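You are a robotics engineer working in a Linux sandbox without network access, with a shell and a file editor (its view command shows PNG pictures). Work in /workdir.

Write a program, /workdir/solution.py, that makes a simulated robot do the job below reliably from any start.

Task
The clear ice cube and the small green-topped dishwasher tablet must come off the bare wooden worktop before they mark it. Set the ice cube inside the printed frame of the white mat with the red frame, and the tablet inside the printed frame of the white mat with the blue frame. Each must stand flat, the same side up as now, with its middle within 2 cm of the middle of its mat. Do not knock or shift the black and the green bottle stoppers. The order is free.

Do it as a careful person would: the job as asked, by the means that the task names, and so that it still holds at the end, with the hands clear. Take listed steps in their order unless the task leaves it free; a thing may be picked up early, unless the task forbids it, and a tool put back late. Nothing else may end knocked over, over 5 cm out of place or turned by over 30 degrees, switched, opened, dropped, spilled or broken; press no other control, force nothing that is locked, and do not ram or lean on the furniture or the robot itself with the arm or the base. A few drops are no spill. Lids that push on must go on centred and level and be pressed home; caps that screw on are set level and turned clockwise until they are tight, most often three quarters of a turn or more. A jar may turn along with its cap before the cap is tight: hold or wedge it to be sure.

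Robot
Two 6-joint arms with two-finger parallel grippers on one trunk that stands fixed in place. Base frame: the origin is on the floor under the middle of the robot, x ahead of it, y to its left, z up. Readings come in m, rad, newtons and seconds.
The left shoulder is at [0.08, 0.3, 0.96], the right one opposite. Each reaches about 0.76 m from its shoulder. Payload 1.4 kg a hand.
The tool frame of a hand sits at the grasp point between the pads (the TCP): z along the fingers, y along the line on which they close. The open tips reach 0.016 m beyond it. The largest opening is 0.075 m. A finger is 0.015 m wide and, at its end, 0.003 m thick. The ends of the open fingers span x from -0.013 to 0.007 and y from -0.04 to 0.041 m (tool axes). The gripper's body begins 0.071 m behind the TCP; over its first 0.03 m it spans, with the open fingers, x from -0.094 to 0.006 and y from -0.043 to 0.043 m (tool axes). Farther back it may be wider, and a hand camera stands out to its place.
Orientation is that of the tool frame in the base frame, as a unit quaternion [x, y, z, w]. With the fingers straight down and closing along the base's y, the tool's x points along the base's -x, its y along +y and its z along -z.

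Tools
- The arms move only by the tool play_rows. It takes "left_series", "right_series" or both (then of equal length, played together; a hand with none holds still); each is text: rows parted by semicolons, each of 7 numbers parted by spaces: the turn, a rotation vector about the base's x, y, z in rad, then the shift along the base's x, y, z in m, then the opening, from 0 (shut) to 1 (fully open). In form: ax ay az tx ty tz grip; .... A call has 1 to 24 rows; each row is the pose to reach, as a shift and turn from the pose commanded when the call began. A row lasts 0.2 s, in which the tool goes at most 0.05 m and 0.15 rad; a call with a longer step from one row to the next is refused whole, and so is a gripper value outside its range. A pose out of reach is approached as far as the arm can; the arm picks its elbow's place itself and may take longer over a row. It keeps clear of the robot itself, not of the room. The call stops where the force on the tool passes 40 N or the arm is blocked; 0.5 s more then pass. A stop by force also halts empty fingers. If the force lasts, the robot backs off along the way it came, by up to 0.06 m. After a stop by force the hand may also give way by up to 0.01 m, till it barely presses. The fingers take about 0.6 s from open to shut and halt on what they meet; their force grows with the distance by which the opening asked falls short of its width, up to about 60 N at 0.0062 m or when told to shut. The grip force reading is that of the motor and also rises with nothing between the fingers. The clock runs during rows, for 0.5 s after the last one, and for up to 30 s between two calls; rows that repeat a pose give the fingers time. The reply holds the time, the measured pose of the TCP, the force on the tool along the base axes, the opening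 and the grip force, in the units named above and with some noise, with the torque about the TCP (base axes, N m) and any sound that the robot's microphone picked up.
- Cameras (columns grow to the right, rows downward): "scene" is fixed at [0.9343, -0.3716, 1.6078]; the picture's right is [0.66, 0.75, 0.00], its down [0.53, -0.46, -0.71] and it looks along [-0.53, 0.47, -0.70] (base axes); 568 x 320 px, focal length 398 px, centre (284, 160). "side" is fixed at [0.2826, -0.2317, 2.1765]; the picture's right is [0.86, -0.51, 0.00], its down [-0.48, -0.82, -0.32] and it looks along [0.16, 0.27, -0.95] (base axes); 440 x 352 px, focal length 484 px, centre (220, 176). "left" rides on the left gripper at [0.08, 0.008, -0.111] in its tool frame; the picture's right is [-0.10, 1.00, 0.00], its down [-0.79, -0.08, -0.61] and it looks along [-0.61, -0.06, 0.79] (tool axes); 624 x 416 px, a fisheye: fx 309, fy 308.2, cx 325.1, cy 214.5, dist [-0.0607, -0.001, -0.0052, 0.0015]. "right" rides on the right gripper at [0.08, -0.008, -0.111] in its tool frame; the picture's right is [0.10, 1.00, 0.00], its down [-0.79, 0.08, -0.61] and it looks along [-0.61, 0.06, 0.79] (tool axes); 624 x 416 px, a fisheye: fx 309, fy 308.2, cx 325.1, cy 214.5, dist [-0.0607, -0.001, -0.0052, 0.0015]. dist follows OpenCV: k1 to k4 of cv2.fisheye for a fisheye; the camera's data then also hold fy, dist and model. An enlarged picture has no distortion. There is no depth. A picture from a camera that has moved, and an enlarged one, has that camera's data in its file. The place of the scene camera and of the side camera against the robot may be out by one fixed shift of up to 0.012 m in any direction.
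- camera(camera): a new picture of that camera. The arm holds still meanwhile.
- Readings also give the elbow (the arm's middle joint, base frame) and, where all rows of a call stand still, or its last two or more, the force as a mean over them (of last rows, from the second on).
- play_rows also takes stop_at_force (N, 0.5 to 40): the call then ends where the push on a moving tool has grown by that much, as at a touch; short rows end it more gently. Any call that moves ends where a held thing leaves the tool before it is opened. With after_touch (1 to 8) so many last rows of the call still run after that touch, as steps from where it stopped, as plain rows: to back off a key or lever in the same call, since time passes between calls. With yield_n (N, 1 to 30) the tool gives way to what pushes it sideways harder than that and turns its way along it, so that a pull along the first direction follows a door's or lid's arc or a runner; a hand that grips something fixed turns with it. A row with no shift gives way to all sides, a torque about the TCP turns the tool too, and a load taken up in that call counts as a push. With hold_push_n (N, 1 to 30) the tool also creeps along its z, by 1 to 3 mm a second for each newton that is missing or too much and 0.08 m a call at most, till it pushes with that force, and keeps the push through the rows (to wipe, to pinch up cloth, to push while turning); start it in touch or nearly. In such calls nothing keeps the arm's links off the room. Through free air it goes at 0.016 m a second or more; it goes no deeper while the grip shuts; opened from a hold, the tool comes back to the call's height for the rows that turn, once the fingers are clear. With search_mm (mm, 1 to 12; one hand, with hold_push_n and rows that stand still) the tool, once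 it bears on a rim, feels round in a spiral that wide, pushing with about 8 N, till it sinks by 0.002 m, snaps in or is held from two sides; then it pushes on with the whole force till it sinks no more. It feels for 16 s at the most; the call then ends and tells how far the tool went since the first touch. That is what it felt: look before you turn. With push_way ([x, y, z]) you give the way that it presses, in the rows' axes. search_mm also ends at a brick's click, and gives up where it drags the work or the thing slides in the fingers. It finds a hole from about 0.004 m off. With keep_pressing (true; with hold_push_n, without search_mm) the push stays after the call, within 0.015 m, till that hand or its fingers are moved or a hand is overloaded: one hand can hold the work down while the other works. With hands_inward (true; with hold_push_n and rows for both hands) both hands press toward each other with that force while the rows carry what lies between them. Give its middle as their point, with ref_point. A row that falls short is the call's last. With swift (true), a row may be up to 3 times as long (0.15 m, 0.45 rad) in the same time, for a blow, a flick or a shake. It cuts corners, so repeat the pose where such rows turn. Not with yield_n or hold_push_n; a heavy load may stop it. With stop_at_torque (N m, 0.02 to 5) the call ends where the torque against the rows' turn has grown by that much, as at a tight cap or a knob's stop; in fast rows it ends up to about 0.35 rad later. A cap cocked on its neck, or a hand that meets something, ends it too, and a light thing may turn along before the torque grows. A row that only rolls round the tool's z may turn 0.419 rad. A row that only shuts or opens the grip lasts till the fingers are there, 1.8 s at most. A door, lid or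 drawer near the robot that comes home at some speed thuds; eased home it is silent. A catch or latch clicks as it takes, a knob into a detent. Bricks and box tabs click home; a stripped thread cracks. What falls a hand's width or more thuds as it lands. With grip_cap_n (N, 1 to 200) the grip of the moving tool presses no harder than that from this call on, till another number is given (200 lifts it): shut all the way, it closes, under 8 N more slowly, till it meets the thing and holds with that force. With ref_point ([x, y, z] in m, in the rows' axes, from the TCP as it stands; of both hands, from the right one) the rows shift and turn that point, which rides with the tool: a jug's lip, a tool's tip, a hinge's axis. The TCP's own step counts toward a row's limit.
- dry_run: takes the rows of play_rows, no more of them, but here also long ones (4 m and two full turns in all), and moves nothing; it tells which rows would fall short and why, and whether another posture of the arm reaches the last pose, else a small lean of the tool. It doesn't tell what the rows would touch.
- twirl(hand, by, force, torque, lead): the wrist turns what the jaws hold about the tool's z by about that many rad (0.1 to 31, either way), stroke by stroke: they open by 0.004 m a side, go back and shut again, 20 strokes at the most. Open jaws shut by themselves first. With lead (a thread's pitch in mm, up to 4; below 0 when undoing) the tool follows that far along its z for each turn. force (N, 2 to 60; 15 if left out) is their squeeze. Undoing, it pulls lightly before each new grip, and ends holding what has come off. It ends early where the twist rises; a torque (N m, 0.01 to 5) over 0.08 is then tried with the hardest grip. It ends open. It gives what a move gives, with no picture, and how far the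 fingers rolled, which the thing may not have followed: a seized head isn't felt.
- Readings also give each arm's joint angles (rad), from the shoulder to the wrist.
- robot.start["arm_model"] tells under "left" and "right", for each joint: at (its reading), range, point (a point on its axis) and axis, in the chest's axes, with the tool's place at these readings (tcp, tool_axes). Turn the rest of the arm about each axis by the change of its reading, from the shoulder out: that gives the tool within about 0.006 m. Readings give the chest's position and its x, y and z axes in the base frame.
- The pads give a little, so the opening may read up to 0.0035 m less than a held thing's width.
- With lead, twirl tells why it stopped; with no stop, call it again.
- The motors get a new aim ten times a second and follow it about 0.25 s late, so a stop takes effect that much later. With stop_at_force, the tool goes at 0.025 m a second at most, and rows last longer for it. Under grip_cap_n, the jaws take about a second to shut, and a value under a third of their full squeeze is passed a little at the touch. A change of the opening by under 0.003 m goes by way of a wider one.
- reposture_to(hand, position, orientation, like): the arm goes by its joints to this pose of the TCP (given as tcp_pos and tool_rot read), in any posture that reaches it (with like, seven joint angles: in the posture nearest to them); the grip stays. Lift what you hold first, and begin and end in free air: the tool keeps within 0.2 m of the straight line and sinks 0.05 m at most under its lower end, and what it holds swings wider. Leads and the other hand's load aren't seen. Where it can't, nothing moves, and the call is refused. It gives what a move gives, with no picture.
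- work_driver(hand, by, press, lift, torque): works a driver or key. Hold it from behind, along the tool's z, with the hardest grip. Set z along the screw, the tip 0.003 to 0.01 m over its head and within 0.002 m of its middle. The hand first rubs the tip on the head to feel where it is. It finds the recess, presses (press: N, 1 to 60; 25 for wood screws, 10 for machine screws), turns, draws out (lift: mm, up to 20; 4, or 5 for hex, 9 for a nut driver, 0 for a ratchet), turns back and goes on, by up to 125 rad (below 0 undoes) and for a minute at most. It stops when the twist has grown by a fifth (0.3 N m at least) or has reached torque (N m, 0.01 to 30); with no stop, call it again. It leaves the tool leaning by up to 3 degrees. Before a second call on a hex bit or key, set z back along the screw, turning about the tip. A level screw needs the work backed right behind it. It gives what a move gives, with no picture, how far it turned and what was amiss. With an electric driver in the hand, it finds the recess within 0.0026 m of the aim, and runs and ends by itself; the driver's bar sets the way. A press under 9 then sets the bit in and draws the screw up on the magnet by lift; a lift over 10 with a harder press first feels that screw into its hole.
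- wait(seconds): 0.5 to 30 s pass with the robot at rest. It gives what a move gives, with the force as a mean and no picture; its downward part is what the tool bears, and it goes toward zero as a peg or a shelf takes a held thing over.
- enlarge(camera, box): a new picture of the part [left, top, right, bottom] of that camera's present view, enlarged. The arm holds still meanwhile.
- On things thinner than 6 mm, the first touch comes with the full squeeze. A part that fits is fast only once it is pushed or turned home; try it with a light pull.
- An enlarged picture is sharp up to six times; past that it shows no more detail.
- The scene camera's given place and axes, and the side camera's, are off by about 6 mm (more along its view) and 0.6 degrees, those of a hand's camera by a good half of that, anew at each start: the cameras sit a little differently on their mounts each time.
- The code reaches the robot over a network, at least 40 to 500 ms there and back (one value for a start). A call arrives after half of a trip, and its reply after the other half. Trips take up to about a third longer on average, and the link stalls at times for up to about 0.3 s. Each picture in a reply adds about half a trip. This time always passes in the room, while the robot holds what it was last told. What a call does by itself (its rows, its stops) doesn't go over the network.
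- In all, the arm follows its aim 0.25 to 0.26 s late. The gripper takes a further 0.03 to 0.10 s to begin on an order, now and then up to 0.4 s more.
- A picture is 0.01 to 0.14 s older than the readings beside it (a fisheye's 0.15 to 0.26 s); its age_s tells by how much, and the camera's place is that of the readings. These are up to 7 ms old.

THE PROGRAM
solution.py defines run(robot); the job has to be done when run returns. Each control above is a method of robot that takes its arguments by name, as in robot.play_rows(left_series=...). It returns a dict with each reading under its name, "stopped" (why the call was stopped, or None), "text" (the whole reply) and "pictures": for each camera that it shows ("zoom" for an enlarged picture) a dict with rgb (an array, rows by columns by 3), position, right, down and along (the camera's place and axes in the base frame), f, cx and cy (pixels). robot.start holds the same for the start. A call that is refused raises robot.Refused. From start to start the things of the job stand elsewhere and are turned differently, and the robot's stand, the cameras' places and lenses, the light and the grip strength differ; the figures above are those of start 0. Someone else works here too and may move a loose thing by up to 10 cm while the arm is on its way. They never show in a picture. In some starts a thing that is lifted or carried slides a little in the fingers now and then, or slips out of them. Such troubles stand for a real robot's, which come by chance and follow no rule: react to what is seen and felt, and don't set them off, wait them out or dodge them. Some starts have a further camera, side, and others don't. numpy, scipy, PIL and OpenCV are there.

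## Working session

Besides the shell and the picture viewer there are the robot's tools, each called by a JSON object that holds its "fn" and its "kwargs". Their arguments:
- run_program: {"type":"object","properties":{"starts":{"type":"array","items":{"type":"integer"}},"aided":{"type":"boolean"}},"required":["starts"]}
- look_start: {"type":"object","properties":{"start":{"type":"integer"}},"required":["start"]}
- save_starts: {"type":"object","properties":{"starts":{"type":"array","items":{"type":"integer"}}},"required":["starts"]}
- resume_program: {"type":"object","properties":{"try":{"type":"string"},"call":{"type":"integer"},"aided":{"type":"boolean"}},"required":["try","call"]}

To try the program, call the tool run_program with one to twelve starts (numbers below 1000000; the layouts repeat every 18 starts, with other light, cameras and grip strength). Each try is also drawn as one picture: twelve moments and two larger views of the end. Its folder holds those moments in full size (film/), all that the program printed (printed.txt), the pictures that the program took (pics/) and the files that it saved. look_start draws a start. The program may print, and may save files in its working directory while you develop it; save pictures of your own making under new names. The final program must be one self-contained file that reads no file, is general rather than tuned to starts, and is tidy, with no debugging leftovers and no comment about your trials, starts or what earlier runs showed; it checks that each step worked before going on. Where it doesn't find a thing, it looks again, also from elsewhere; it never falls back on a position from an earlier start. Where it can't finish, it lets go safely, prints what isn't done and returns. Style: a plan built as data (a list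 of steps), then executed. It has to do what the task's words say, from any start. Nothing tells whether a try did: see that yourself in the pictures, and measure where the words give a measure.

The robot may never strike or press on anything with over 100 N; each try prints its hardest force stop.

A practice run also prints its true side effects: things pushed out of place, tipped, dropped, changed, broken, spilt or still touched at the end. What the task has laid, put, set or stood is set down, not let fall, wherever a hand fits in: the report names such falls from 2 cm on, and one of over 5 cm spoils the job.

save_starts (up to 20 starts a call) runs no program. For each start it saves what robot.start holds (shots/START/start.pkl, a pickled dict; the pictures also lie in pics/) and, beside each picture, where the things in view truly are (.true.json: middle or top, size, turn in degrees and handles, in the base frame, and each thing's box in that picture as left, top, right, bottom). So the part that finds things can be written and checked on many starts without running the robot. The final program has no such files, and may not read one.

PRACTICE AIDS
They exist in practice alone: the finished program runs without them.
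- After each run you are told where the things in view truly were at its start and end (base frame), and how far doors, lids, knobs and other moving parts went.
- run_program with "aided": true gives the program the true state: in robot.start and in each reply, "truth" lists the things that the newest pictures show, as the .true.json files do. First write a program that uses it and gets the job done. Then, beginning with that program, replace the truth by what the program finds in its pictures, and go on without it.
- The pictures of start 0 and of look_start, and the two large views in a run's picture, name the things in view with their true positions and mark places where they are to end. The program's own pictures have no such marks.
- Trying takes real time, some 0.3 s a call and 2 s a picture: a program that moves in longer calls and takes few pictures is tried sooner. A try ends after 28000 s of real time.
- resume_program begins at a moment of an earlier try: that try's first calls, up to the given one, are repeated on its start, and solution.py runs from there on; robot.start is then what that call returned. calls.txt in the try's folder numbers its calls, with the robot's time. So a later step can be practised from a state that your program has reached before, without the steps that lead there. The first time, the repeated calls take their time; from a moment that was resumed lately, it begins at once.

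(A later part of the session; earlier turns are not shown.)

{"fn": "run_program", "kwargs": {"starts": [400,401,402,403,404,405,406,407,408,409,410,411]}}

```text
start 400: the program ran to its end; ended at 128 s after 88 calls; force stops 0; side effects: none; picture: runs/029_start400/film.png
truly, at the start (base frame, m): ice cube middle [0.605, 0.153, 0.926], turned 45.0 degrees; beer mat middle [0.534, 0.31, 0.911], turned 79.0 degrees; dishwasher tablet middle [0.535, 0.034, 0.918], turned 121.0 degrees; beer mat middle [0.653, -0.085, 0.911], turned 74.0 degrees; bottle stopper middle [0.789, 0.22, 0.927], turned 88.0 degrees; bottle stopper middle [0.68, 0.07, 0.927], turned 152.0 degrees; top left service counter drawer middle [0.722, 0.139, 0.779], slid to -0.0 (shut 0.0, open 0.475); second left service counter drawer middle [0.722, 0.139, 0.635], slid to 0.0 (shut 0.0, open 0.475)
truly, at the end (base frame, m): ice cube middle [0.532, 0.311, 0.928], turned 92.0 degrees; beer mat middle [0.534, 0.31, 0.911], turned 79.0 degrees; dishwasher tablet middle [0.653, -0.087, 0.92], turned 110.0 degrees; beer mat middle [0.653, -0.085, 0.911], turned 74.0 degrees; bottle stopper middle [0.789, 0.22, 0.927], turned 88.0 degrees; bottle stopper middle [0.68, 0.07, 0.927], turned 152.0 degrees
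truly, parts that move: top left service counter drawer slides from 0 (shut) to 475 (open) mm: -0 at the start, -0 to -0 on the way, -0 at the end; second left service counter drawer slides from 0 (shut) to 475 (open) mm: 0 at the start, 0 to 0 on the way, 0 at the end; spray bottle trigger turns from 0 (shut) to 20 (open) degrees: -0 at the start, -0 to -0 on the way, -0 at the end
The ice cube stands on the red-framed mat.
The tablet stands on the blue-framed mat.

start 401: the program ran to its end; ended at 171 s after 142 calls; force stops 0; side effects: none; picture: runs/029_start401/film.png
truly, at the start (base frame, m): ice cube middle [0.46, 0.039, 0.926], turned 96.0 degrees; beer mat middle [0.542, 0.26, 0.911], turned 100.0 degrees; dishwasher tablet middle [0.568, -0.054, 0.918], turned -157.0 degrees; beer mat middle [0.681, -0.156, 0.911], turned -28.0 degrees; bottle stopper middle [0.728, 0.235, 0.927], turned 103.0 degrees; bottle stopper middle [0.625, 0.072, 0.927], turned 78.0 degrees; top left service counter drawer middle [0.622, 0.139, 0.779], slid to -0.0 (shut 0.0, open 0.475); second left service counter drawer middle [0.622, 0.139, 0.635], slid to 0.0 (shut 0.0, open 0.475)
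truly, at the end (base frame, m): ice cube middle [0.547, 0.26, 0.928], turned 85.0 degrees; beer mat middle [0.542, 0.26, 0.911], turned 100.0 degrees; dishwasher tablet middle [0.683, -0.157, 0.92], turned -167.0 degrees; beer mat middle [0.681, -0.156, 0.911], turned -28.0 degrees; bottle stopper middle [0.728, 0.235, 0.927], turned 103.0 degrees; bottle stopper middle [0.625, 0.072, 0.927], turned 78.0 degrees; top left service counter drawer middle [0.622, 0.139, 0.779], slid to -0.0 (shut 0.0, open 0.475)
truly, parts that move: top left service counter drawer slides from 0 (shut) to 475 (open) mm: -0 at the start, -0 to -0 on the way, -0 at the end; second left service counter drawer slides from 0 (shut) to 475 (open) mm: 0 at the start, 0 to 0 on the way, 0 at the end; spray bottle trigger turns from 0 (shut) to 20 (open) degrees: -0 at the start, -0 to -0 on the way, -0 at the end; tap spout turns from 0 (shut) to 60 (open) degrees: 0 at the start, 0 to 0 on the way, 0 at the end
Setback: the ice cube has slid to the fingertips.
Setback: the tablet has slid to the fingertips.
The ice cube stands on the red-framed mat.
The tablet stands on the blue-framed mat.

start 402: the program ran to its end; ended at 137 s after 111 calls; force stops 0; side effects: none; picture: runs/029_start402/film.png
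truly, at the start (base frame, m): ice cube middle [0.667, 0.059, 0.926], turned 126.0 degrees; beer mat middle [0.636, 0.191, 0.911], turned -89.0 degrees; dishwasher tablet middle [0.6, -0.049, 0.918], turned 121.0 degrees; beer mat middle [0.693, -0.254, 0.911], turned -100.0 degrees; bottle stopper middle [0.787, 0.127, 0.927], turned -94.0 degrees; bottle stopper middle [0.81, -0.272, 0.927], turned 38.0 degrees
truly, at the end (base frame, m): ice cube middle [0.639, 0.193, 0.928], turned 171.0 degrees; beer mat middle [0.636, 0.191, 0.911], turned -89.0 degrees; dishwasher tablet middle [0.692, -0.255, 0.92], turned 94.0 degrees; beer mat middle [0.695, -0.254, 0.911], turned -100.0 degrees; bottle stopper middle [0.787, 0.127, 0.927], turned -94.0 degrees; bottle stopper middle [0.81, -0.272, 0.927], turned 38.0 degrees
truly, parts that move: top left service counter drawer slides from 0 (shut) to 475 (open) mm: -0 at the start, -0 to -0 on the way, -0 at the end; spray bottle trigger turns from 0 (shut) to 20 (open) degrees: -0 at the start, -0 to -0 on the way, -0 at the end; second left service counter drawer slides from 0 (shut) to 475 (open) mm: 0 at the start, 0 to 0 on the way, 0 at the end
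Setback: the tablet has slid to the fingertips.
The ice cube stands on the red-framed mat.
The tablet stands on the blue-framed mat.

start 403: the program ran to its end; ended at 151 s after 102 calls; force stops 0; side effects: none; picture: runs/029_start403/film.png
truly, at the start (base frame, m): ice cube middle [0.544, 0.144, 0.926], turned 136.0 degrees; beer mat middle [0.575, 0.26, 0.911], turned -103.0 degrees; dishwasher tablet middle [0.575, -0.051, 0.918], turned -119.0 degrees; beer mat middle [0.605, -0.204, 0.911], turned -2.0 degrees; bottle stopper middle [0.677, 0.263, 0.927], turned -63.0 degrees; bottle stopper middle [0.674, -0.036, 0.927], turned -77.0 degrees; top left service counter drawer middle [0.722, 0.039, 0.779], slid to -0.0 (shut 0.0, open 0.475)
truly, at the end (base frame, m): ice cube middle [0.576, 0.261, 0.928], turned 177.0 degrees; beer mat middle [0.575, 0.26, 0.911], turned -103.0 degrees; dishwasher tablet middle [0.604, -0.207, 0.92], turned -171.0 degrees; beer mat middle [0.605, -0.204, 0.911], turned -2.0 degrees; bottle stopper middle [0.677, 0.263, 0.927], turned -63.0 degrees; bottle stopper middle [0.674, -0.036, 0.927], turned -77.0 degrees
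truly, parts that move: top left service counter drawer slides from 0 (shut) to 475 (open) mm: -0 at the start, -0 to -0 on the way, -0 at the end; spray bottle trigger turns from 0 (shut) to 20 (open) degrees: -0 at the start, -0 to -0 on the way, -0 at the end; second left service counter drawer slides from 0 (shut) to 475 (open) mm: 0 at the start, 0 to 0 on the way, 0 at the end
Setback: the ice cube is not where it was.
The ice cube stands on the red-framed mat.
The tablet stands on the blue-framed mat.

start 404: the program ran to its end; ended at 108 s after 82 calls; force stops 0; side effects: none; picture: runs/029_start404/film.png
truly, at the start (base frame, m): ice cube middle [0.547, -0.378, 0.926], turned 79.0 degrees; beer mat middle [0.57, -0.219, 0.911], turned 164.0 degrees; dishwasher tablet middle [0.457, -0.282, 0.918], turned -98.0 degrees; beer mat middle [0.47, -0.468, 0.911], turned -19.0 degrees; bottle stopper middle [0.674, -0.429, 0.927], turned -179.0 degrees; bottle stopper middle [0.425, -0.606, 0.927], turned 125.0 degrees
truly, at the end (base frame, m): ice cube middle [0.57, -0.217, 0.928], turned 100.0 degrees; beer mat middle [0.57, -0.219, 0.911], turned 164.0 degrees; dishwasher tablet middle [0.469, -0.469, 0.92], turned -112.0 degrees; beer mat middle [0.47, -0.468, 0.911], turned -19.0 degrees; bottle stopper middle [0.674, -0.429, 0.927], turned -179.0 degrees; bottle stopper middle [0.425, -0.606, 0.927], turned 125.0 degrees; top left service counter drawer middle [0.609, -0.412, 0.779], slid to -0.0 (shut 0.0, open 0.475)
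truly, parts that move: top left service counter drawer slides from 0 (shut) to 475 (open) mm: -0 at the start, -0 to -0 on the way, -0 at the end; spray bottle trigger turns from 0 (shut) to 20 (open) degrees: -0 at the start, -0 to -0 on the way, -0 at the end; second left service counter drawer slides from 0 (shut) to 475 (open) mm: 0 at the start, 0 to 0 on the way, 0 at the end; third left service counter drawer slides from 0 (shut) to 475 (open) mm: 0 at the start, 0 to 0 on the way, 0 at the end
The ice cube stands on the red-framed mat.
The tablet stands on the blue-framed mat.

start 405: the program ran to its end; ended at 109 s after 91 calls; force stops 0; side effects: none; picture: runs/029_start405/film.png
truly, at the start (base frame, m): ice cube middle [0.614, 0.056, 0.926], turned 101.0 degrees; beer mat middle [0.654, 0.163, 0.911], turned -108.0 degrees; dishwasher tablet middle [0.575, -0.16, 0.918], turned -93.0 degrees; beer mat middle [0.608, -0.235, 0.911], turned -4.0 degrees; bottle stopper middle [0.668, -0.051, 0.927], turned 1.0 degrees; bottle stopper middle [0.731, -0.227, 0.927], turned -118.0 degrees
truly, at the end (base frame, m): ice cube middle [0.657, 0.163, 0.928], turned 78.0 degrees; beer mat middle [0.654, 0.163, 0.911], turned -108.0 degrees; dishwasher tablet middle [0.607, -0.232, 0.92], turned -82.0 degrees; beer mat middle [0.608, -0.232, 0.911], turned -4.0 degrees; bottle stopper middle [0.668, -0.051, 0.927], turned 1.0 degrees; bottle stopper middle [0.731, -0.227, 0.927], turned -118.0 degrees
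truly, parts that move: top left service counter drawer slides from 0 (shut) to 475 (open) mm: -0 at the start, -0 to -0 on the way, -0 at the end; spray bottle trigger turns from 0 (shut) to 20 (open) degrees: -0 at the start, -0 to -0 on the way, -0 at the end; second left service counter drawer slides from 0 (shut) to 475 (open) mm: 0 at the start, 0 to 0 on the way, 0 at the end
The ice cube stands on the red-framed mat.
The tablet stands on the blue-framed mat.

start 406: the program ran to its end; ended at 205 s after 179 calls; force stops 0; side effects: none; picture: runs/029_start406/film.png
truly, at the start (base frame, m): ice cube middle [0.583, 0.031, 0.926], turned -57.0 degrees; beer mat middle [0.494, 0.104, 0.911], turned -46.0 degrees; dishwasher tablet middle [0.477, -0.158, 0.918], turned 74.0 degrees; beer mat middle [0.596, -0.063, 0.911], turned -36.0 degrees; bottle stopper middle [0.602, 0.104, 0.927], turned 4.0 degrees; bottle stopper middle [0.666, -0.265, 0.927], turned -132.0 degrees; paper bag middle [0.67, 0.48, 1.025]; top left service counter drawer middle [0.672, -0.111, 0.779], slid to -0.0 (shut 0.0, open 0.475); bottle cooler door middle [0.435, 0.484, 0.498], turned to 0.0 degrees (shut 0.0, open 112.0)
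truly, at the end (base frame, m): ice cube middle [0.494, 0.107, 0.928], turned -48.0 degrees; beer mat middle [0.494, 0.104, 0.911], turned -46.0 degrees; dishwasher tablet middle [0.595, -0.063, 0.92], turned 113.0 degrees; beer mat middle [0.596, -0.063, 0.911], turned -36.0 degrees; bottle stopper middle [0.602, 0.104, 0.927], turned 4.0 degrees; bottle stopper middle [0.666, -0.265, 0.927], turned -132.0 degrees; paper bag middle [0.67, 0.48, 1.025]; bottle cooler door middle [0.435, 0.484, 0.498], turned to 0.0 degrees (shut 0.0, open 112.0)
truly, parts that move: top left service counter drawer slides from 0 (shut) to 475 (open) mm: -0 at the start, -0 to -0 on the way, -0 at the end; bottle cooler door turns from 0 (shut) to 112 (open) degrees: 0 at the start, 0 to 0 on the way, 0 at the end; spray bottle trigger turns from 0 (shut) to 20 (open) degrees: -0 at the start, -0 to -0 on the way, -0 at the end; second left service counter drawer slides from 0 (shut) to 475 (open) mm: 0 at the start, 0 to 0 on the way, 0 at the end; third left service counter drawer slides from 0 (shut) to 475 (open) mm: 0 at the start, 0 to 0 on the way, 0 at the end
Setback: the ice cube is not where it was.
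Setback: the ice cube has slid to the fingertips.
Setback: the ice cube has slid to the fingertips.
The ice cube stands on the red-framed mat.
The tablet stands on the blue-framed mat.

start 407: the program ran to its end; ended at 101 s after 105 calls; force stops 0; side effects: none; picture: runs/029_start407/film.png
truly, at the start (base frame, m): ice cube middle [0.729, 0.171, 0.926], turned -15.0 degrees; beer mat middle [0.584, 0.281, 0.911], turned -14.0 degrees; dishwasher tablet middle [0.547, 0.188, 0.918], turned 23.0 degrees; beer mat middle [0.594, -0.01, 0.911], turned 65.0 degrees; bottle stopper middle [0.812, 0.271, 0.927], turned -136.0 degrees; bottle stopper middle [0.701, 0.092, 0.927], turned -69.0 degrees; top left service counter drawer middle [0.772, 0.089, 0.779], slid to -0.0 (shut 0.0, open 0.475)
truly, at the end (base frame, m): ice cube middle [0.583, 0.282, 0.928], turned -2.0 degrees; beer mat middle [0.584, 0.281, 0.911], turned -14.0 degrees; dishwasher tablet middle [0.595, -0.011, 0.92], turned -31.0 degrees; beer mat middle [0.594, -0.01, 0.911], turned 65.0 degrees; bottle stopper middle [0.812, 0.271, 0.927], turned -136.0 degrees; bottle stopper middle [0.701, 0.092, 0.927], turned -69.0 degrees
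truly, parts that move: top left service counter drawer slides from 0 (shut) to 475 (open) mm: -0 at the start, -0 to -0 on the way, -0 at the end; second left service counter drawer slides from 0 (shut) to 475 (open) mm: 0 at the start, 0 to 0 on the way, 0 at the end; spray bottle trigger turns from 0 (shut) to 20 (open) degrees: -0 at the start, -0 to -0 on the way, -0 at the end
Setback: the ice cube is not where it was.
The ice cube stands on the red-framed mat.
The tablet stands on the blue-framed mat.

start 408: the program ran to its end; ended at 138 s after 113 calls; force stops 0; side effects: none; picture: runs/029_start408/film.png
truly, at the start (base frame, m): ice cube middle [0.59, -0.063, 0.926], turned 154.0 degrees; beer mat middle [0.667, 0.242, 0.911], turned 156.0 degrees; dishwasher tablet middle [0.628, -0.137, 0.918], turned -152.0 degrees; beer mat middle [0.656, -0.233, 0.913], turned 84.0 degrees; bottle stopper middle [0.869, 0.051, 0.927], turned 73.0 degrees; bottle stopper middle [0.882, -0.224, 0.927], turned -80.0 degrees
truly, at the end (base frame, m): ice cube middle [0.676, 0.241, 0.928], turned 174.0 degrees; beer mat middle [0.667, 0.242, 0.911], turned 156.0 degrees; dishwasher tablet middle [0.66, -0.234, 0.922], turned -173.0 degrees; beer mat middle [0.658, -0.233, 0.913], turned 84.0 degrees; bottle stopper middle [0.869, 0.051, 0.927], turned 73.0 degrees; bottle stopper middle [0.882, -0.224, 0.927], turned -80.0 degrees
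truly, parts that move: top left service counter drawer slides from 0 (shut) to 475 (open) mm: -0 at the start, -0 to -0 on the way, -0 at the end; second left service counter drawer slides from 0 (shut) to 475 (open) mm: 0 at the start, 0 to 0 on the way, 0 at the end; spray bottle trigger turns from 0 (shut) to 20 (open) degrees: -0 at the start, -0 to -0 on the way, -0 at the end
Setback: the ice cube is not where it was.
The ice cube stands on the red-framed mat.
The tablet stands on the blue-framed mat.

start 409: the program ran to its end; ended at 125 s after 92 calls; force stops 0; side effects: none; picture: runs/029_start409/film.png
truly, at the start (base frame, m): ice cube middle [0.631, 0.087, 0.926], turned 39.0 degrees; beer mat middle [0.463, 0.089, 0.911], turned 55.0 degrees; dishwasher tablet middle [0.475, -0.172, 0.918], turned 59.0 degrees; beer mat middle [0.722, -0.185, 0.911], turned 61.0 degrees; bottle stopper middle [0.683, -0.028, 0.927], turned 5.0 degrees; bottle stopper middle [0.672, -0.314, 0.927], turned -54.0 degrees; paper bag middle [0.57, 0.58, 1.025]
truly, at the end (base frame, m): ice cube middle [0.459, 0.089, 0.928], turned 61.0 degrees; beer mat middle [0.463, 0.089, 0.911], turned 55.0 degrees; dishwasher tablet middle [0.712, -0.187, 0.92], turned 9.0 degrees; beer mat middle [0.722, -0.185, 0.911], turned 61.0 degrees; bottle stopper middle [0.683, -0.028, 0.927], turned 5.0 degrees; bottle stopper middle [0.672, -0.314, 0.927], turned -54.0 degrees; paper bag middle [0.57, 0.58, 1.025]
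truly, parts that move: spray bottle trigger turns from 0 (shut) to 20 (open) degrees: -0 at the start, -0 to -0 on the way, -0 at the end; top left service counter drawer slides from 0 (shut) to 475 (open) mm: -0 at the start, -0 to -0 on the way, -0 at the end; second left service counter drawer slides from 0 (shut) to 475 (open) mm: 0 at the start, 0 to 0 on the way, 0 at the end; tasting light switch turns from -25 (shut) to 25 (open) degrees: 25 at the start, 25 to 25 on the way, 25 at the end; counter light switch turns from -25 (shut) to 25 (open) degrees: 25 at the start, 25 to 25 on the way, 25 at the end
Setback: the ice cube has slid to the fingertips.
The ice cube stands on the red-framed mat.
The tablet stands on the blue-framed mat.

start 410: the program ran to its end; ended at 105 s after 95 calls; force stops 0; side effects: none; picture: runs/029_start410/film.png
truly, at the start (base frame, m): ice cube middle [0.62, -0.09, 0.926], turned -32.0 degrees; beer mat middle [0.544, 0.023, 0.911], turned -42.0 degrees; dishwasher tablet middle [0.524, -0.114, 0.918], turned 169.0 degrees; beer mat middle [0.561, -0.204, 0.911], turned 104.0 degrees; bottle stopper middle [0.663, -0.002, 0.927], turned 133.0 degrees; bottle stopper middle [0.8, -0.248, 0.927], turned -180.0 degrees; top left service counter drawer middle [0.722, 0.089, 0.779], slid to -0.0 (shut 0.0, open 0.475)
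truly, at the end (base frame, m): ice cube middle [0.546, 0.028, 0.928], turned -55.0 degrees; beer mat middle [0.544, 0.023, 0.911], turned -42.0 degrees; dishwasher tablet middle [0.561, -0.205, 0.92], turned -170.0 degrees; beer mat middle [0.561, -0.204, 0.911], turned 104.0 degrees; bottle stopper middle [0.663, -0.002, 0.927], turned 133.0 degrees; bottle stopper middle [0.8, -0.248, 0.927], turned -180.0 degrees; top left service counter drawer middle [0.722, 0.089, 0.779], slid to -0.0 (shut 0.0, open 0.475)
truly, parts that move: top left service counter drawer slides from 0 (shut) to 475 (open) mm: -0 at the start, -0 to -0 on the way, -0 at the end; second left service counter drawer slides from 0 (shut) to 475 (open) mm: 0 at the start, 0 to 0 on the way, 0 at the end
The ice cube stands on the red-framed mat.
The tablet stands on the blue-framed mat.

start 411: the program ran to its end; ended at 163 s after 128 calls; force stops 0; side effects: none; picture: runs/029_start411/film.png
truly, at the start (base frame, m): ice cube middle [0.598, 0.064, 0.926], turned -82.0 degrees; beer mat middle [0.615, 0.151, 0.911], turned -141.0 degrees; dishwasher tablet middle [0.554, -0.096, 0.918], turned 12.0 degrees; beer mat middle [0.666, -0.119, 0.911], turned 64.0 degrees; bottle stopper middle [0.682, -0.024, 0.927], turned 96.0 degrees; bottle stopper middle [0.766, -0.305, 0.927], turned -11.0 degrees
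truly, at the end (base frame, m): ice cube middle [0.614, 0.152, 0.928], turned -105.0 degrees; beer mat middle [0.615, 0.151, 0.911], turned -141.0 degrees; dishwasher tablet middle [0.668, -0.12, 0.92], turned 17.0 degrees; beer mat middle [0.666, -0.119, 0.911], turned 64.0 degrees; bottle stopper middle [0.682, -0.024, 0.927], turned 96.0 degrees; bottle stopper middle [0.766, -0.305, 0.927], turned -11.0 degrees
truly, parts that move: top left service counter drawer slides from 0 (shut) to 475 (open) mm: -0 at the start, -0 to -0 on the way, -0 at the end; second left service counter drawer slides from 0 (shut) to 475 (open) mm: 0 at the start, 0 to 0 on the way, 0 at the end; spray bottle trigger turns from 0 (shut) to 20 (open) degrees: -0 at the start, -0 to -0 on the way, -0 at the end
Setback: the tablet has slid to the fingertips.
The ice cube stands on the red-framed mat.
The tablet stands on the blue-framed mat.
```

{"fn": "run_program", "kwargs": {"starts": [412,413,414,415,416,417]}}

```text
start 412: the program ran to its end; ended at 137 s after 128 calls; force stops 0; side effects: none; picture: runs/030_start412/film.png
truly, at the start (base frame, m): ice cube middle [0.535, -0.028, 0.926], turned -127.0 degrees; beer mat middle [0.558, 0.186, 0.911], turned 122.0 degrees; dishwasher tablet middle [0.605, -0.059, 0.918], turned 43.0 degrees; beer mat middle [0.531, -0.198, 0.911], turned -99.0 degrees; bottle stopper middle [0.577, 0.056, 0.927], turned -155.0 degrees; bottle stopper middle [0.706, -0.138, 0.927], turned 90.0 degrees; top left service counter drawer middle [0.722, 0.089, 0.779], slid to -0.0 (shut 0.0, open 0.475)
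truly, at the end (base frame, m): ice cube middle [0.56, 0.186, 0.928], turned -102.0 degrees; beer mat middle [0.558, 0.186, 0.911], turned 122.0 degrees; dishwasher tablet middle [0.53, -0.2, 0.92], turned 13.0 degrees; beer mat middle [0.531, -0.198, 0.911], turned -99.0 degrees; bottle stopper middle [0.577, 0.056, 0.927], turned -155.0 degrees; bottle stopper middle [0.706, -0.138, 0.927], turned 90.0 degrees
truly, parts that move: top left service counter drawer slides from 0 (shut) to 475 (open) mm: -0 at the start, -0 to -0 on the way, -0 at the end; second left service counter drawer slides from 0 (shut) to 475 (open) mm: 0 at the start, 0 to 0 on the way, 0 at the end; spray bottle trigger turns from 0 (shut) to 20 (open) degrees: -0 at the start, -0 to -0 on the way, -0 at the end
Setback: the tablet is not where it was.
The ice cube stands on the red-framed mat.
The tablet stands on the blue-framed mat.

start 413: the program ran to its end; ended at 125 s after 102 calls; force stops 0; side effects: none; picture: runs/030_start413/film.png
truly, at the start (base frame, m): ice cube middle [0.657, -0.093, 0.926], turned -74.0 degrees; beer mat middle [0.532, 0.139, 0.911], turned 159.0 degrees; dishwasher tablet middle [0.502, -0.091, 0.918], turned 142.0 degrees; beer mat middle [0.556, -0.216, 0.911], turned -126.0 degrees; bottle stopper middle [0.692, 0.143, 0.927], turned -14.0 degrees; bottle stopper middle [0.702, -0.269, 0.927], turned -133.0 degrees; top left service counter drawer middle [0.722, 0.039, 0.779], slid to -0.0 (shut 0.0, open 0.475)
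truly, at the end (base frame, m): ice cube middle [0.533, 0.145, 0.928], turned -47.0 degrees; beer mat middle [0.532, 0.139, 0.911], turned 159.0 degrees; dishwasher tablet middle [0.558, -0.217, 0.92], turned 99.0 degrees; beer mat middle [0.556, -0.216, 0.911], turned -126.0 degrees; bottle stopper middle [0.692, 0.143, 0.927], turned -14.0 degrees; bottle stopper middle [0.702, -0.269, 0.927], turned -133.0 degrees; top left service counter drawer middle [0.722, 0.039, 0.779], slid to -0.0 (shut 0.0, open 0.475)
truly, parts that move: top left service counter drawer slides from 0 (shut) to 475 (open) mm: -0 at the start, -0 to -0 on the way, -0 at the end; second left service counter drawer slides from 0 (shut) to 475 (open) mm: 0 at the start, 0 to 0 on the way, 0 at the end; spray bottle trigger turns from 0 (shut) to 20 (open) degrees: -0 at the start, -0 to -0 on the way, -0 at the end
The ice cube stands on the red-framed mat.
The tablet stands on the blue-framed mat.

start 414: the program ran to its end; ended at 131 s after 142 calls; force stops 0; side effects: none; picture: runs/030_start414/film.png
truly, at the start (base frame, m): ice cube middle [0.557, -0.002, 0.926], turned -4.0 degrees; beer mat middle [0.543, 0.287, 0.911], turned 108.0 degrees; dishwasher tablet middle [0.582, 0.11, 0.918], turned -177.0 degrees; beer mat middle [0.594, -0.117, 0.911], turned -91.0 degrees; bottle stopper middle [0.65, 0.099, 0.927], turned -69.0 degrees; bottle stopper middle [0.612, 0.014, 0.927], turned 109.0 degrees; top left service counter drawer middle [0.722, 0.089, 0.779], slid to -0.0 (shut 0.0, open 0.475)
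truly, at the end (base frame, m): ice cube middle [0.544, 0.288, 0.928], turned 0.0 degrees; beer mat middle [0.543, 0.287, 0.911], turned 108.0 degrees; dishwasher tablet middle [0.597, -0.121, 0.92], turned 142.0 degrees; beer mat middle [0.594, -0.117, 0.911], turned -91.0 degrees; bottle stopper middle [0.65, 0.099, 0.927], turned -69.0 degrees; bottle stopper middle [0.612, 0.014, 0.927], turned 109.0 degrees
truly, parts that move: top left service counter drawer slides from 0 (shut) to 475 (open) mm: -0 at the start, -0 to -0 on the way, -0 at the end; second left service counter drawer slides from 0 (shut) to 475 (open) mm: 0 at the start, 0 to 0 on the way, 0 at the end; spray bottle trigger turns from 0 (shut) to 20 (open) degrees: -0 at the start, -0 to -0 on the way, -0 at the end
The ice cube stands on the red-framed mat.
The tablet stands on the blue-framed mat.

start 415: the program ran to its end; ended at 103 s after 93 calls; force stops 0; side effects: none; picture: runs/030_start415/film.png
truly, at the start (base frame, m): ice cube middle [0.455, -0.011, 0.926], turned -143.0 degrees; beer mat middle [0.398, 0.175, 0.911], turned 97.0 degrees; dishwasher tablet middle [0.369, -0.123, 0.918], turned -117.0 degrees; beer mat middle [0.587, -0.098, 0.911], turned -51.0 degrees; bottle stopper middle [0.617, -0.014, 0.927], turned -96.0 degrees; bottle stopper middle [0.691, -0.162, 0.927], turned 37.0 degrees; paper bag middle [0.57, 0.58, 1.025]
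truly, at the end (base frame, m): ice cube middle [0.398, 0.177, 0.928], turned -111.0 degrees; beer mat middle [0.398, 0.175, 0.911], turned 97.0 degrees; dishwasher tablet middle [0.586, -0.098, 0.92], turned -160.0 degrees; beer mat middle [0.587, -0.098, 0.911], turned -51.0 degrees; bottle stopper middle [0.617, -0.014, 0.927], turned -96.0 degrees; bottle stopper middle [0.691, -0.162, 0.927], turned 37.0 degrees; paper bag middle [0.57, 0.58, 1.025]
truly, parts that move: top left service counter drawer slides from 0 (shut) to 475 (open) mm: -0 at the start, -0 to -0 on the way, -0 at the end; spray bottle trigger turns from 0 (shut) to 20 (open) degrees: -0 at the start, -0 to -0 on the way, -0 at the end; second left service counter drawer slides from 0 (shut) to 475 (open) mm: 0 at the start, 0 to 0 on the way, 0 at the end; aisle light switch turns from -25 (shut) to 25 (open) degrees: 25 at the start, 25 to 25 on the way, 25 at the end
The ice cube stands on the red-framed mat.
The tablet stands on the blue-framed mat.

start 416: the program ran to its end; ended at 202 s after 149 calls; force stops 0; side effects: none; picture: runs/030_start416/film.png
truly, at the start (base frame, m): ice cube middle [0.524, 0.23, 0.926], turned -179.0 degrees; beer mat middle [0.562, 0.34, 0.911], turned -1.0 degrees; dishwasher tablet middle [0.603, 0.029, 0.918], turned -83.0 degrees; beer mat middle [0.658, -0.166, 0.911], turned -41.0 degrees; bottle stopper middle [0.725, 0.308, 0.927], turned 42.0 degrees; bottle stopper middle [0.636, 0.088, 0.927], turned 107.0 degrees; top left service counter drawer middle [0.722, 0.139, 0.779], slid to -0.0 (shut 0.0, open 0.475); second left service counter drawer middle [0.722, 0.139, 0.635], slid to 0.0 (shut 0.0,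 open 0.475)
truly, at the end (base frame, m): ice cube middle [0.567, 0.339, 0.928], turned -176.0 degrees; beer mat middle [0.562, 0.34, 0.911], turned -1.0 degrees; dishwasher tablet middle [0.657, -0.166, 0.92], turned -77.0 degrees; beer mat middle [0.658, -0.166, 0.911], turned -41.0 degrees; bottle stopper middle [0.725, 0.308, 0.927], turned 42.0 degrees; bottle stopper middle [0.636, 0.088, 0.927], turned 107.0 degrees
truly, parts that move: top left service counter drawer slides from 0 (shut) to 475 (open) mm: -0 at the start, -0 to -0 on the way, -0 at the end; second left service counter drawer slides from 0 (shut) to 475 (open) mm: 0 at the start, 0 to 0 on the way, 0 at the end; spray bottle trigger turns from 0 (shut) to 20 (open) degrees: -0 at the start, -0 to -0 on the way, -0 at the end
Setback: the ice cube has slid to the fingertips.
Setback: the tablet has slid to the fingertips.
The ice cube stands on the red-framed mat.
The tablet stands on the blue-framed mat.

start 417: the program ran to its end; ended at 376 s after 254 calls; force stops 0; side effects: none; picture: runs/030_start417/film.png
truly, at the start (base frame, m): ice cube middle [0.619, 0.181, 0.926], turned 76.0 degrees; beer mat middle [0.836, 0.244, 0.911], turned 73.0 degrees; dishwasher tablet middle [0.621, 0.127, 0.918], turned 14.0 degrees; beer mat middle [0.647, -0.082, 0.911], turned -94.0 degrees; bottle stopper middle [0.802, 0.027, 0.927], turned 28.0 degrees; bottle stopper middle [0.955, -0.073, 0.927], turned -96.0 degrees
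truly, at the end (base frame, m): ice cube middle [0.82, 0.248, 0.928], turned 96.0 degrees; beer mat middle [0.823, 0.248, 0.911], turned 86.0 degrees; dishwasher tablet middle [0.646, -0.085, 0.92], turned -69.0 degrees; beer mat middle [0.647, -0.082, 0.911], turned -94.0 degrees; bottle stopper middle [0.802, 0.027, 0.927], turned 28.0 degrees; bottle stopper middle [0.955, -0.073, 0.927], turned -96.0 degrees
truly, parts that move: top left service counter drawer slides from 0 (shut) to 475 (open) mm: -0 at the start, -0 to -0 on the way, -0 at the end; spray bottle trigger turns from 0 (shut) to 20 (open) degrees: -0 at the start, -0 to -0 on the way, -0 at the end; second left service counter drawer slides from 0 (shut) to 475 (open) mm: 0 at the start, 0 to 0 on the way, 0 at the end
Setback: the ice cube is not where it was.
Setback: the left arm was stopped: stopped in row 6 (left hand): the held thing left the tool; the commanded pose is now the measured one.
Setback: the tablet has slid to the fingertips.
The ice cube stands on the red-framed mat.
The tablet stands on the blue-framed mat.
```

```bash
cd /workdir && python - <<'E'
import glob,os
from PIL import Image,ImageDraw
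ds=sorted(glob.glob('runs/029_*')+glob.glob('runs/030_*'))
W,H=250,150
M=Image.new('RGB',(W*6,H*6))
for i,d in enumerate(ds):
    z=sorted([p for p in glob.glob(d+'/pics/*.png') if 'zoom' in p],key=lambda p:int(os.path.basename(p).split('_')[0]))[-2:]
    for k,p in enumerate(z):
        im=Image.open(p).convert('RGB'); im.thumbnail((W,H))
        ImageDraw.Draw(im).text((2,2),d.split('start')[1],fill='yellow')
        M.paste(im,((i%3*2+k)*W,i//3*H))
M.save('v/ends_029_030.png'); print(len(ds))
E
grep -l "fingertips" runs/029_*/printed.txt runs/030_*/printed.txt | wc -l; grep -l "left the tool\|slipped" runs/029_*/printed.txt runs/030_*/printed.txt; grep -l "not where it was" runs/029_*/printed.txt runs/030_*/printed.txt | wc -l; md5sum solution.py runs/030_start417/solution.py runs/029_start400/solution.py; grep -n "#" solution.py | cut -c1-150; grep -n "open(\|pickle\|truth" solution.py
```

```text
18
7
runs/030_start417/printed.txt
6
44182fd94dad124a3ec169aaef902e9b  solution.py
44182fd94dad124a3ec169aaef902e9b  runs/030_start417/solution.py
44182fd94dad124a3ec169aaef902e9b  runs/029_start400/solution.py
18:# Half sizes, height and yaw symmetry; the pixels per metre needed to find it; the outline scores that confirm
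19:# it where it is expected, that will do where a search finds nothing better, and that end a search at once.
24:# The two stoppers, and room for whatever else looks like one and has to be kept clear of.
81:# ---------------------------------------------------------------- pictures
181:# ---------------------------------------------------------------- outlines of the things
183:# Points on an edge, with its direction, the way out of the thing, and the picture channel that drops by
184:# about `contrast` from `gap` inside the edge to `gap` outside it.
393:# ---------------------------------------------------------------- what is known
543:# ---------------------------------------------------------------- the arms
547:# How far each joint's friction lets it trail its command.
549:# A nearly straight arm is hard to steer, so some reach is always kept in hand.
552:# A finger's far and near edges as the hand's camera sees them, in tool axes with y counted from its pad.
793:# ---------------------------------------------------------------- looking
795:# Slides in the fingers that are tried, and the grid on which a held thing's near face is read.
992:# ---------------------------------------------------------------- choosing grips and routes
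994:# The hand's lean, the height of its TCP over the thing's foot, and how far the thing's middle is ahead of it.
996:# Where a thing is to go: onto a mat, or to a spot (x, y, yaw) where the other hand takes it over.
998:# `twist` is the hand's heading against the thing's yaw.
1007:# What lies too far to be worked on is drawn in with a fingertip, to this distance from the arm's base.
1258:# ---------------------------------------------------------------- the job
1266:# Heights and turns from which the hand looks at a thing, one after the other until it is seen.
1269:# Reaches, outward headings and leans with which a hand looks over the worktop, clear of what stands at its ends.
```

View /workdir/v/ends_029_030.png

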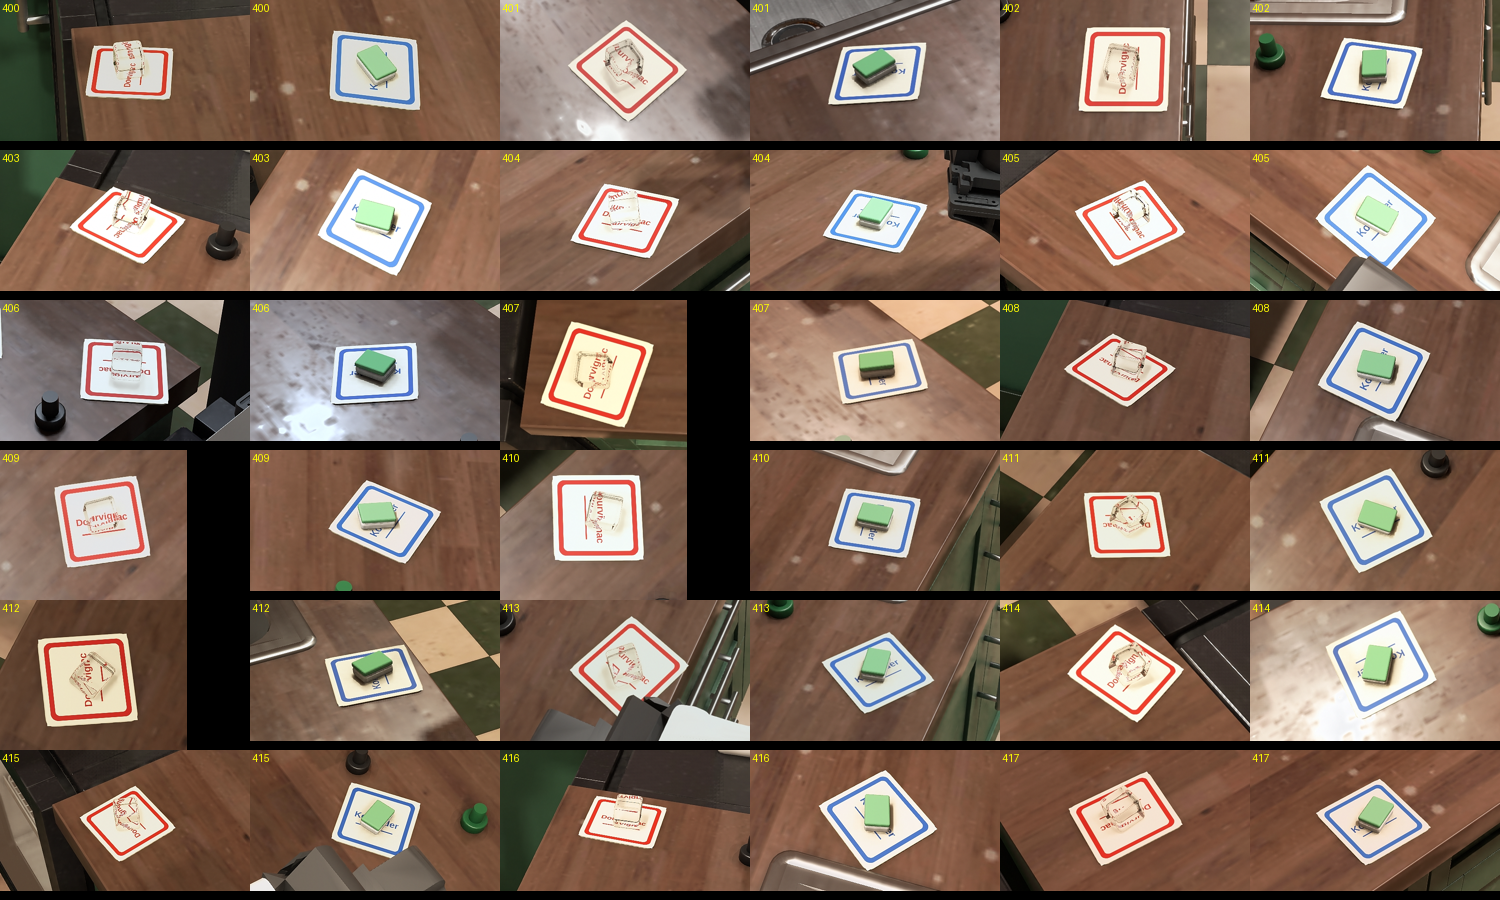

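View /workdir/runs/030_start417/film.png

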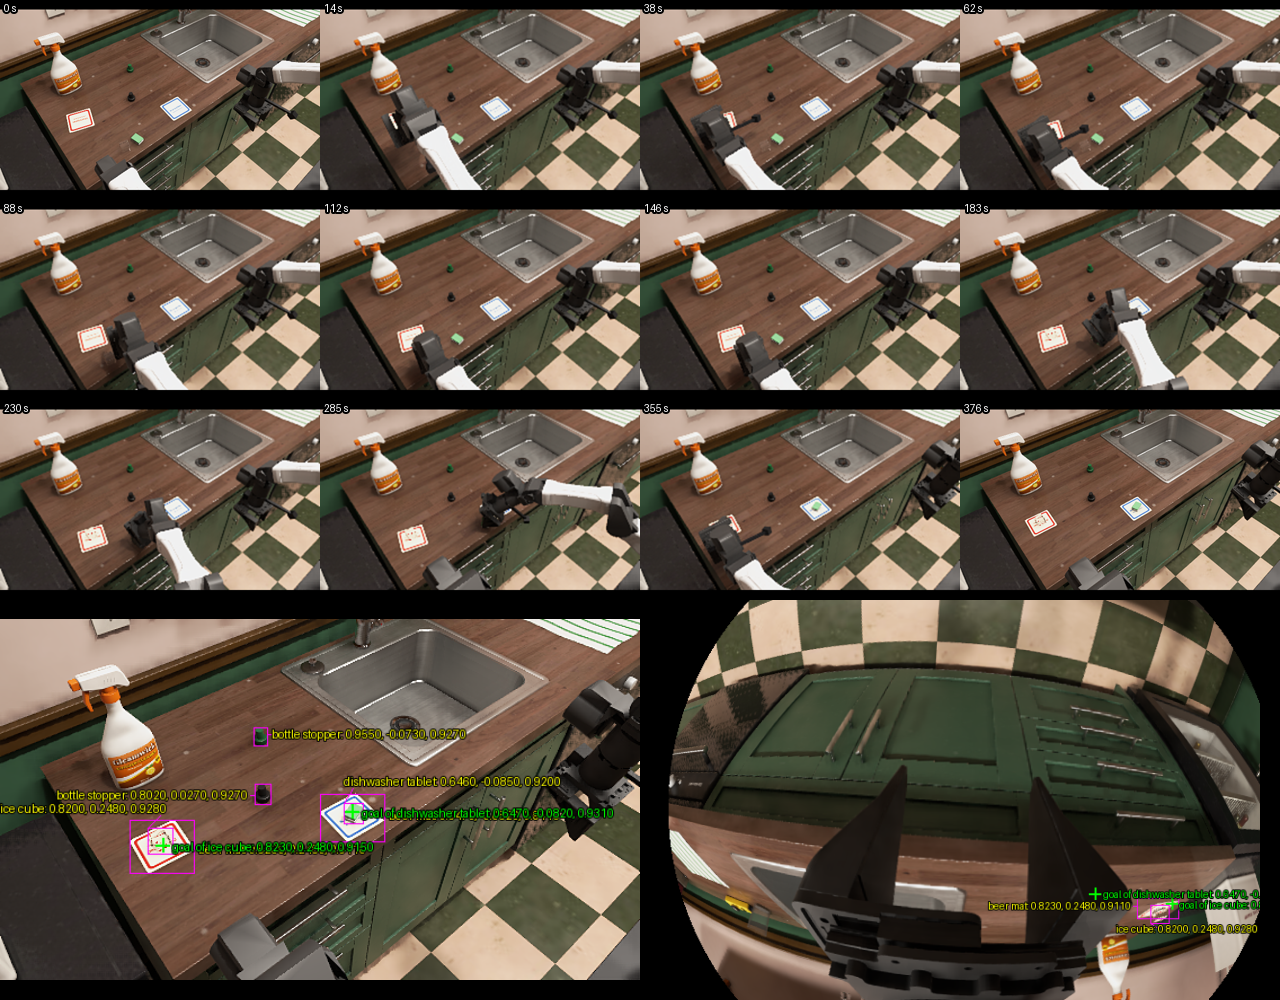

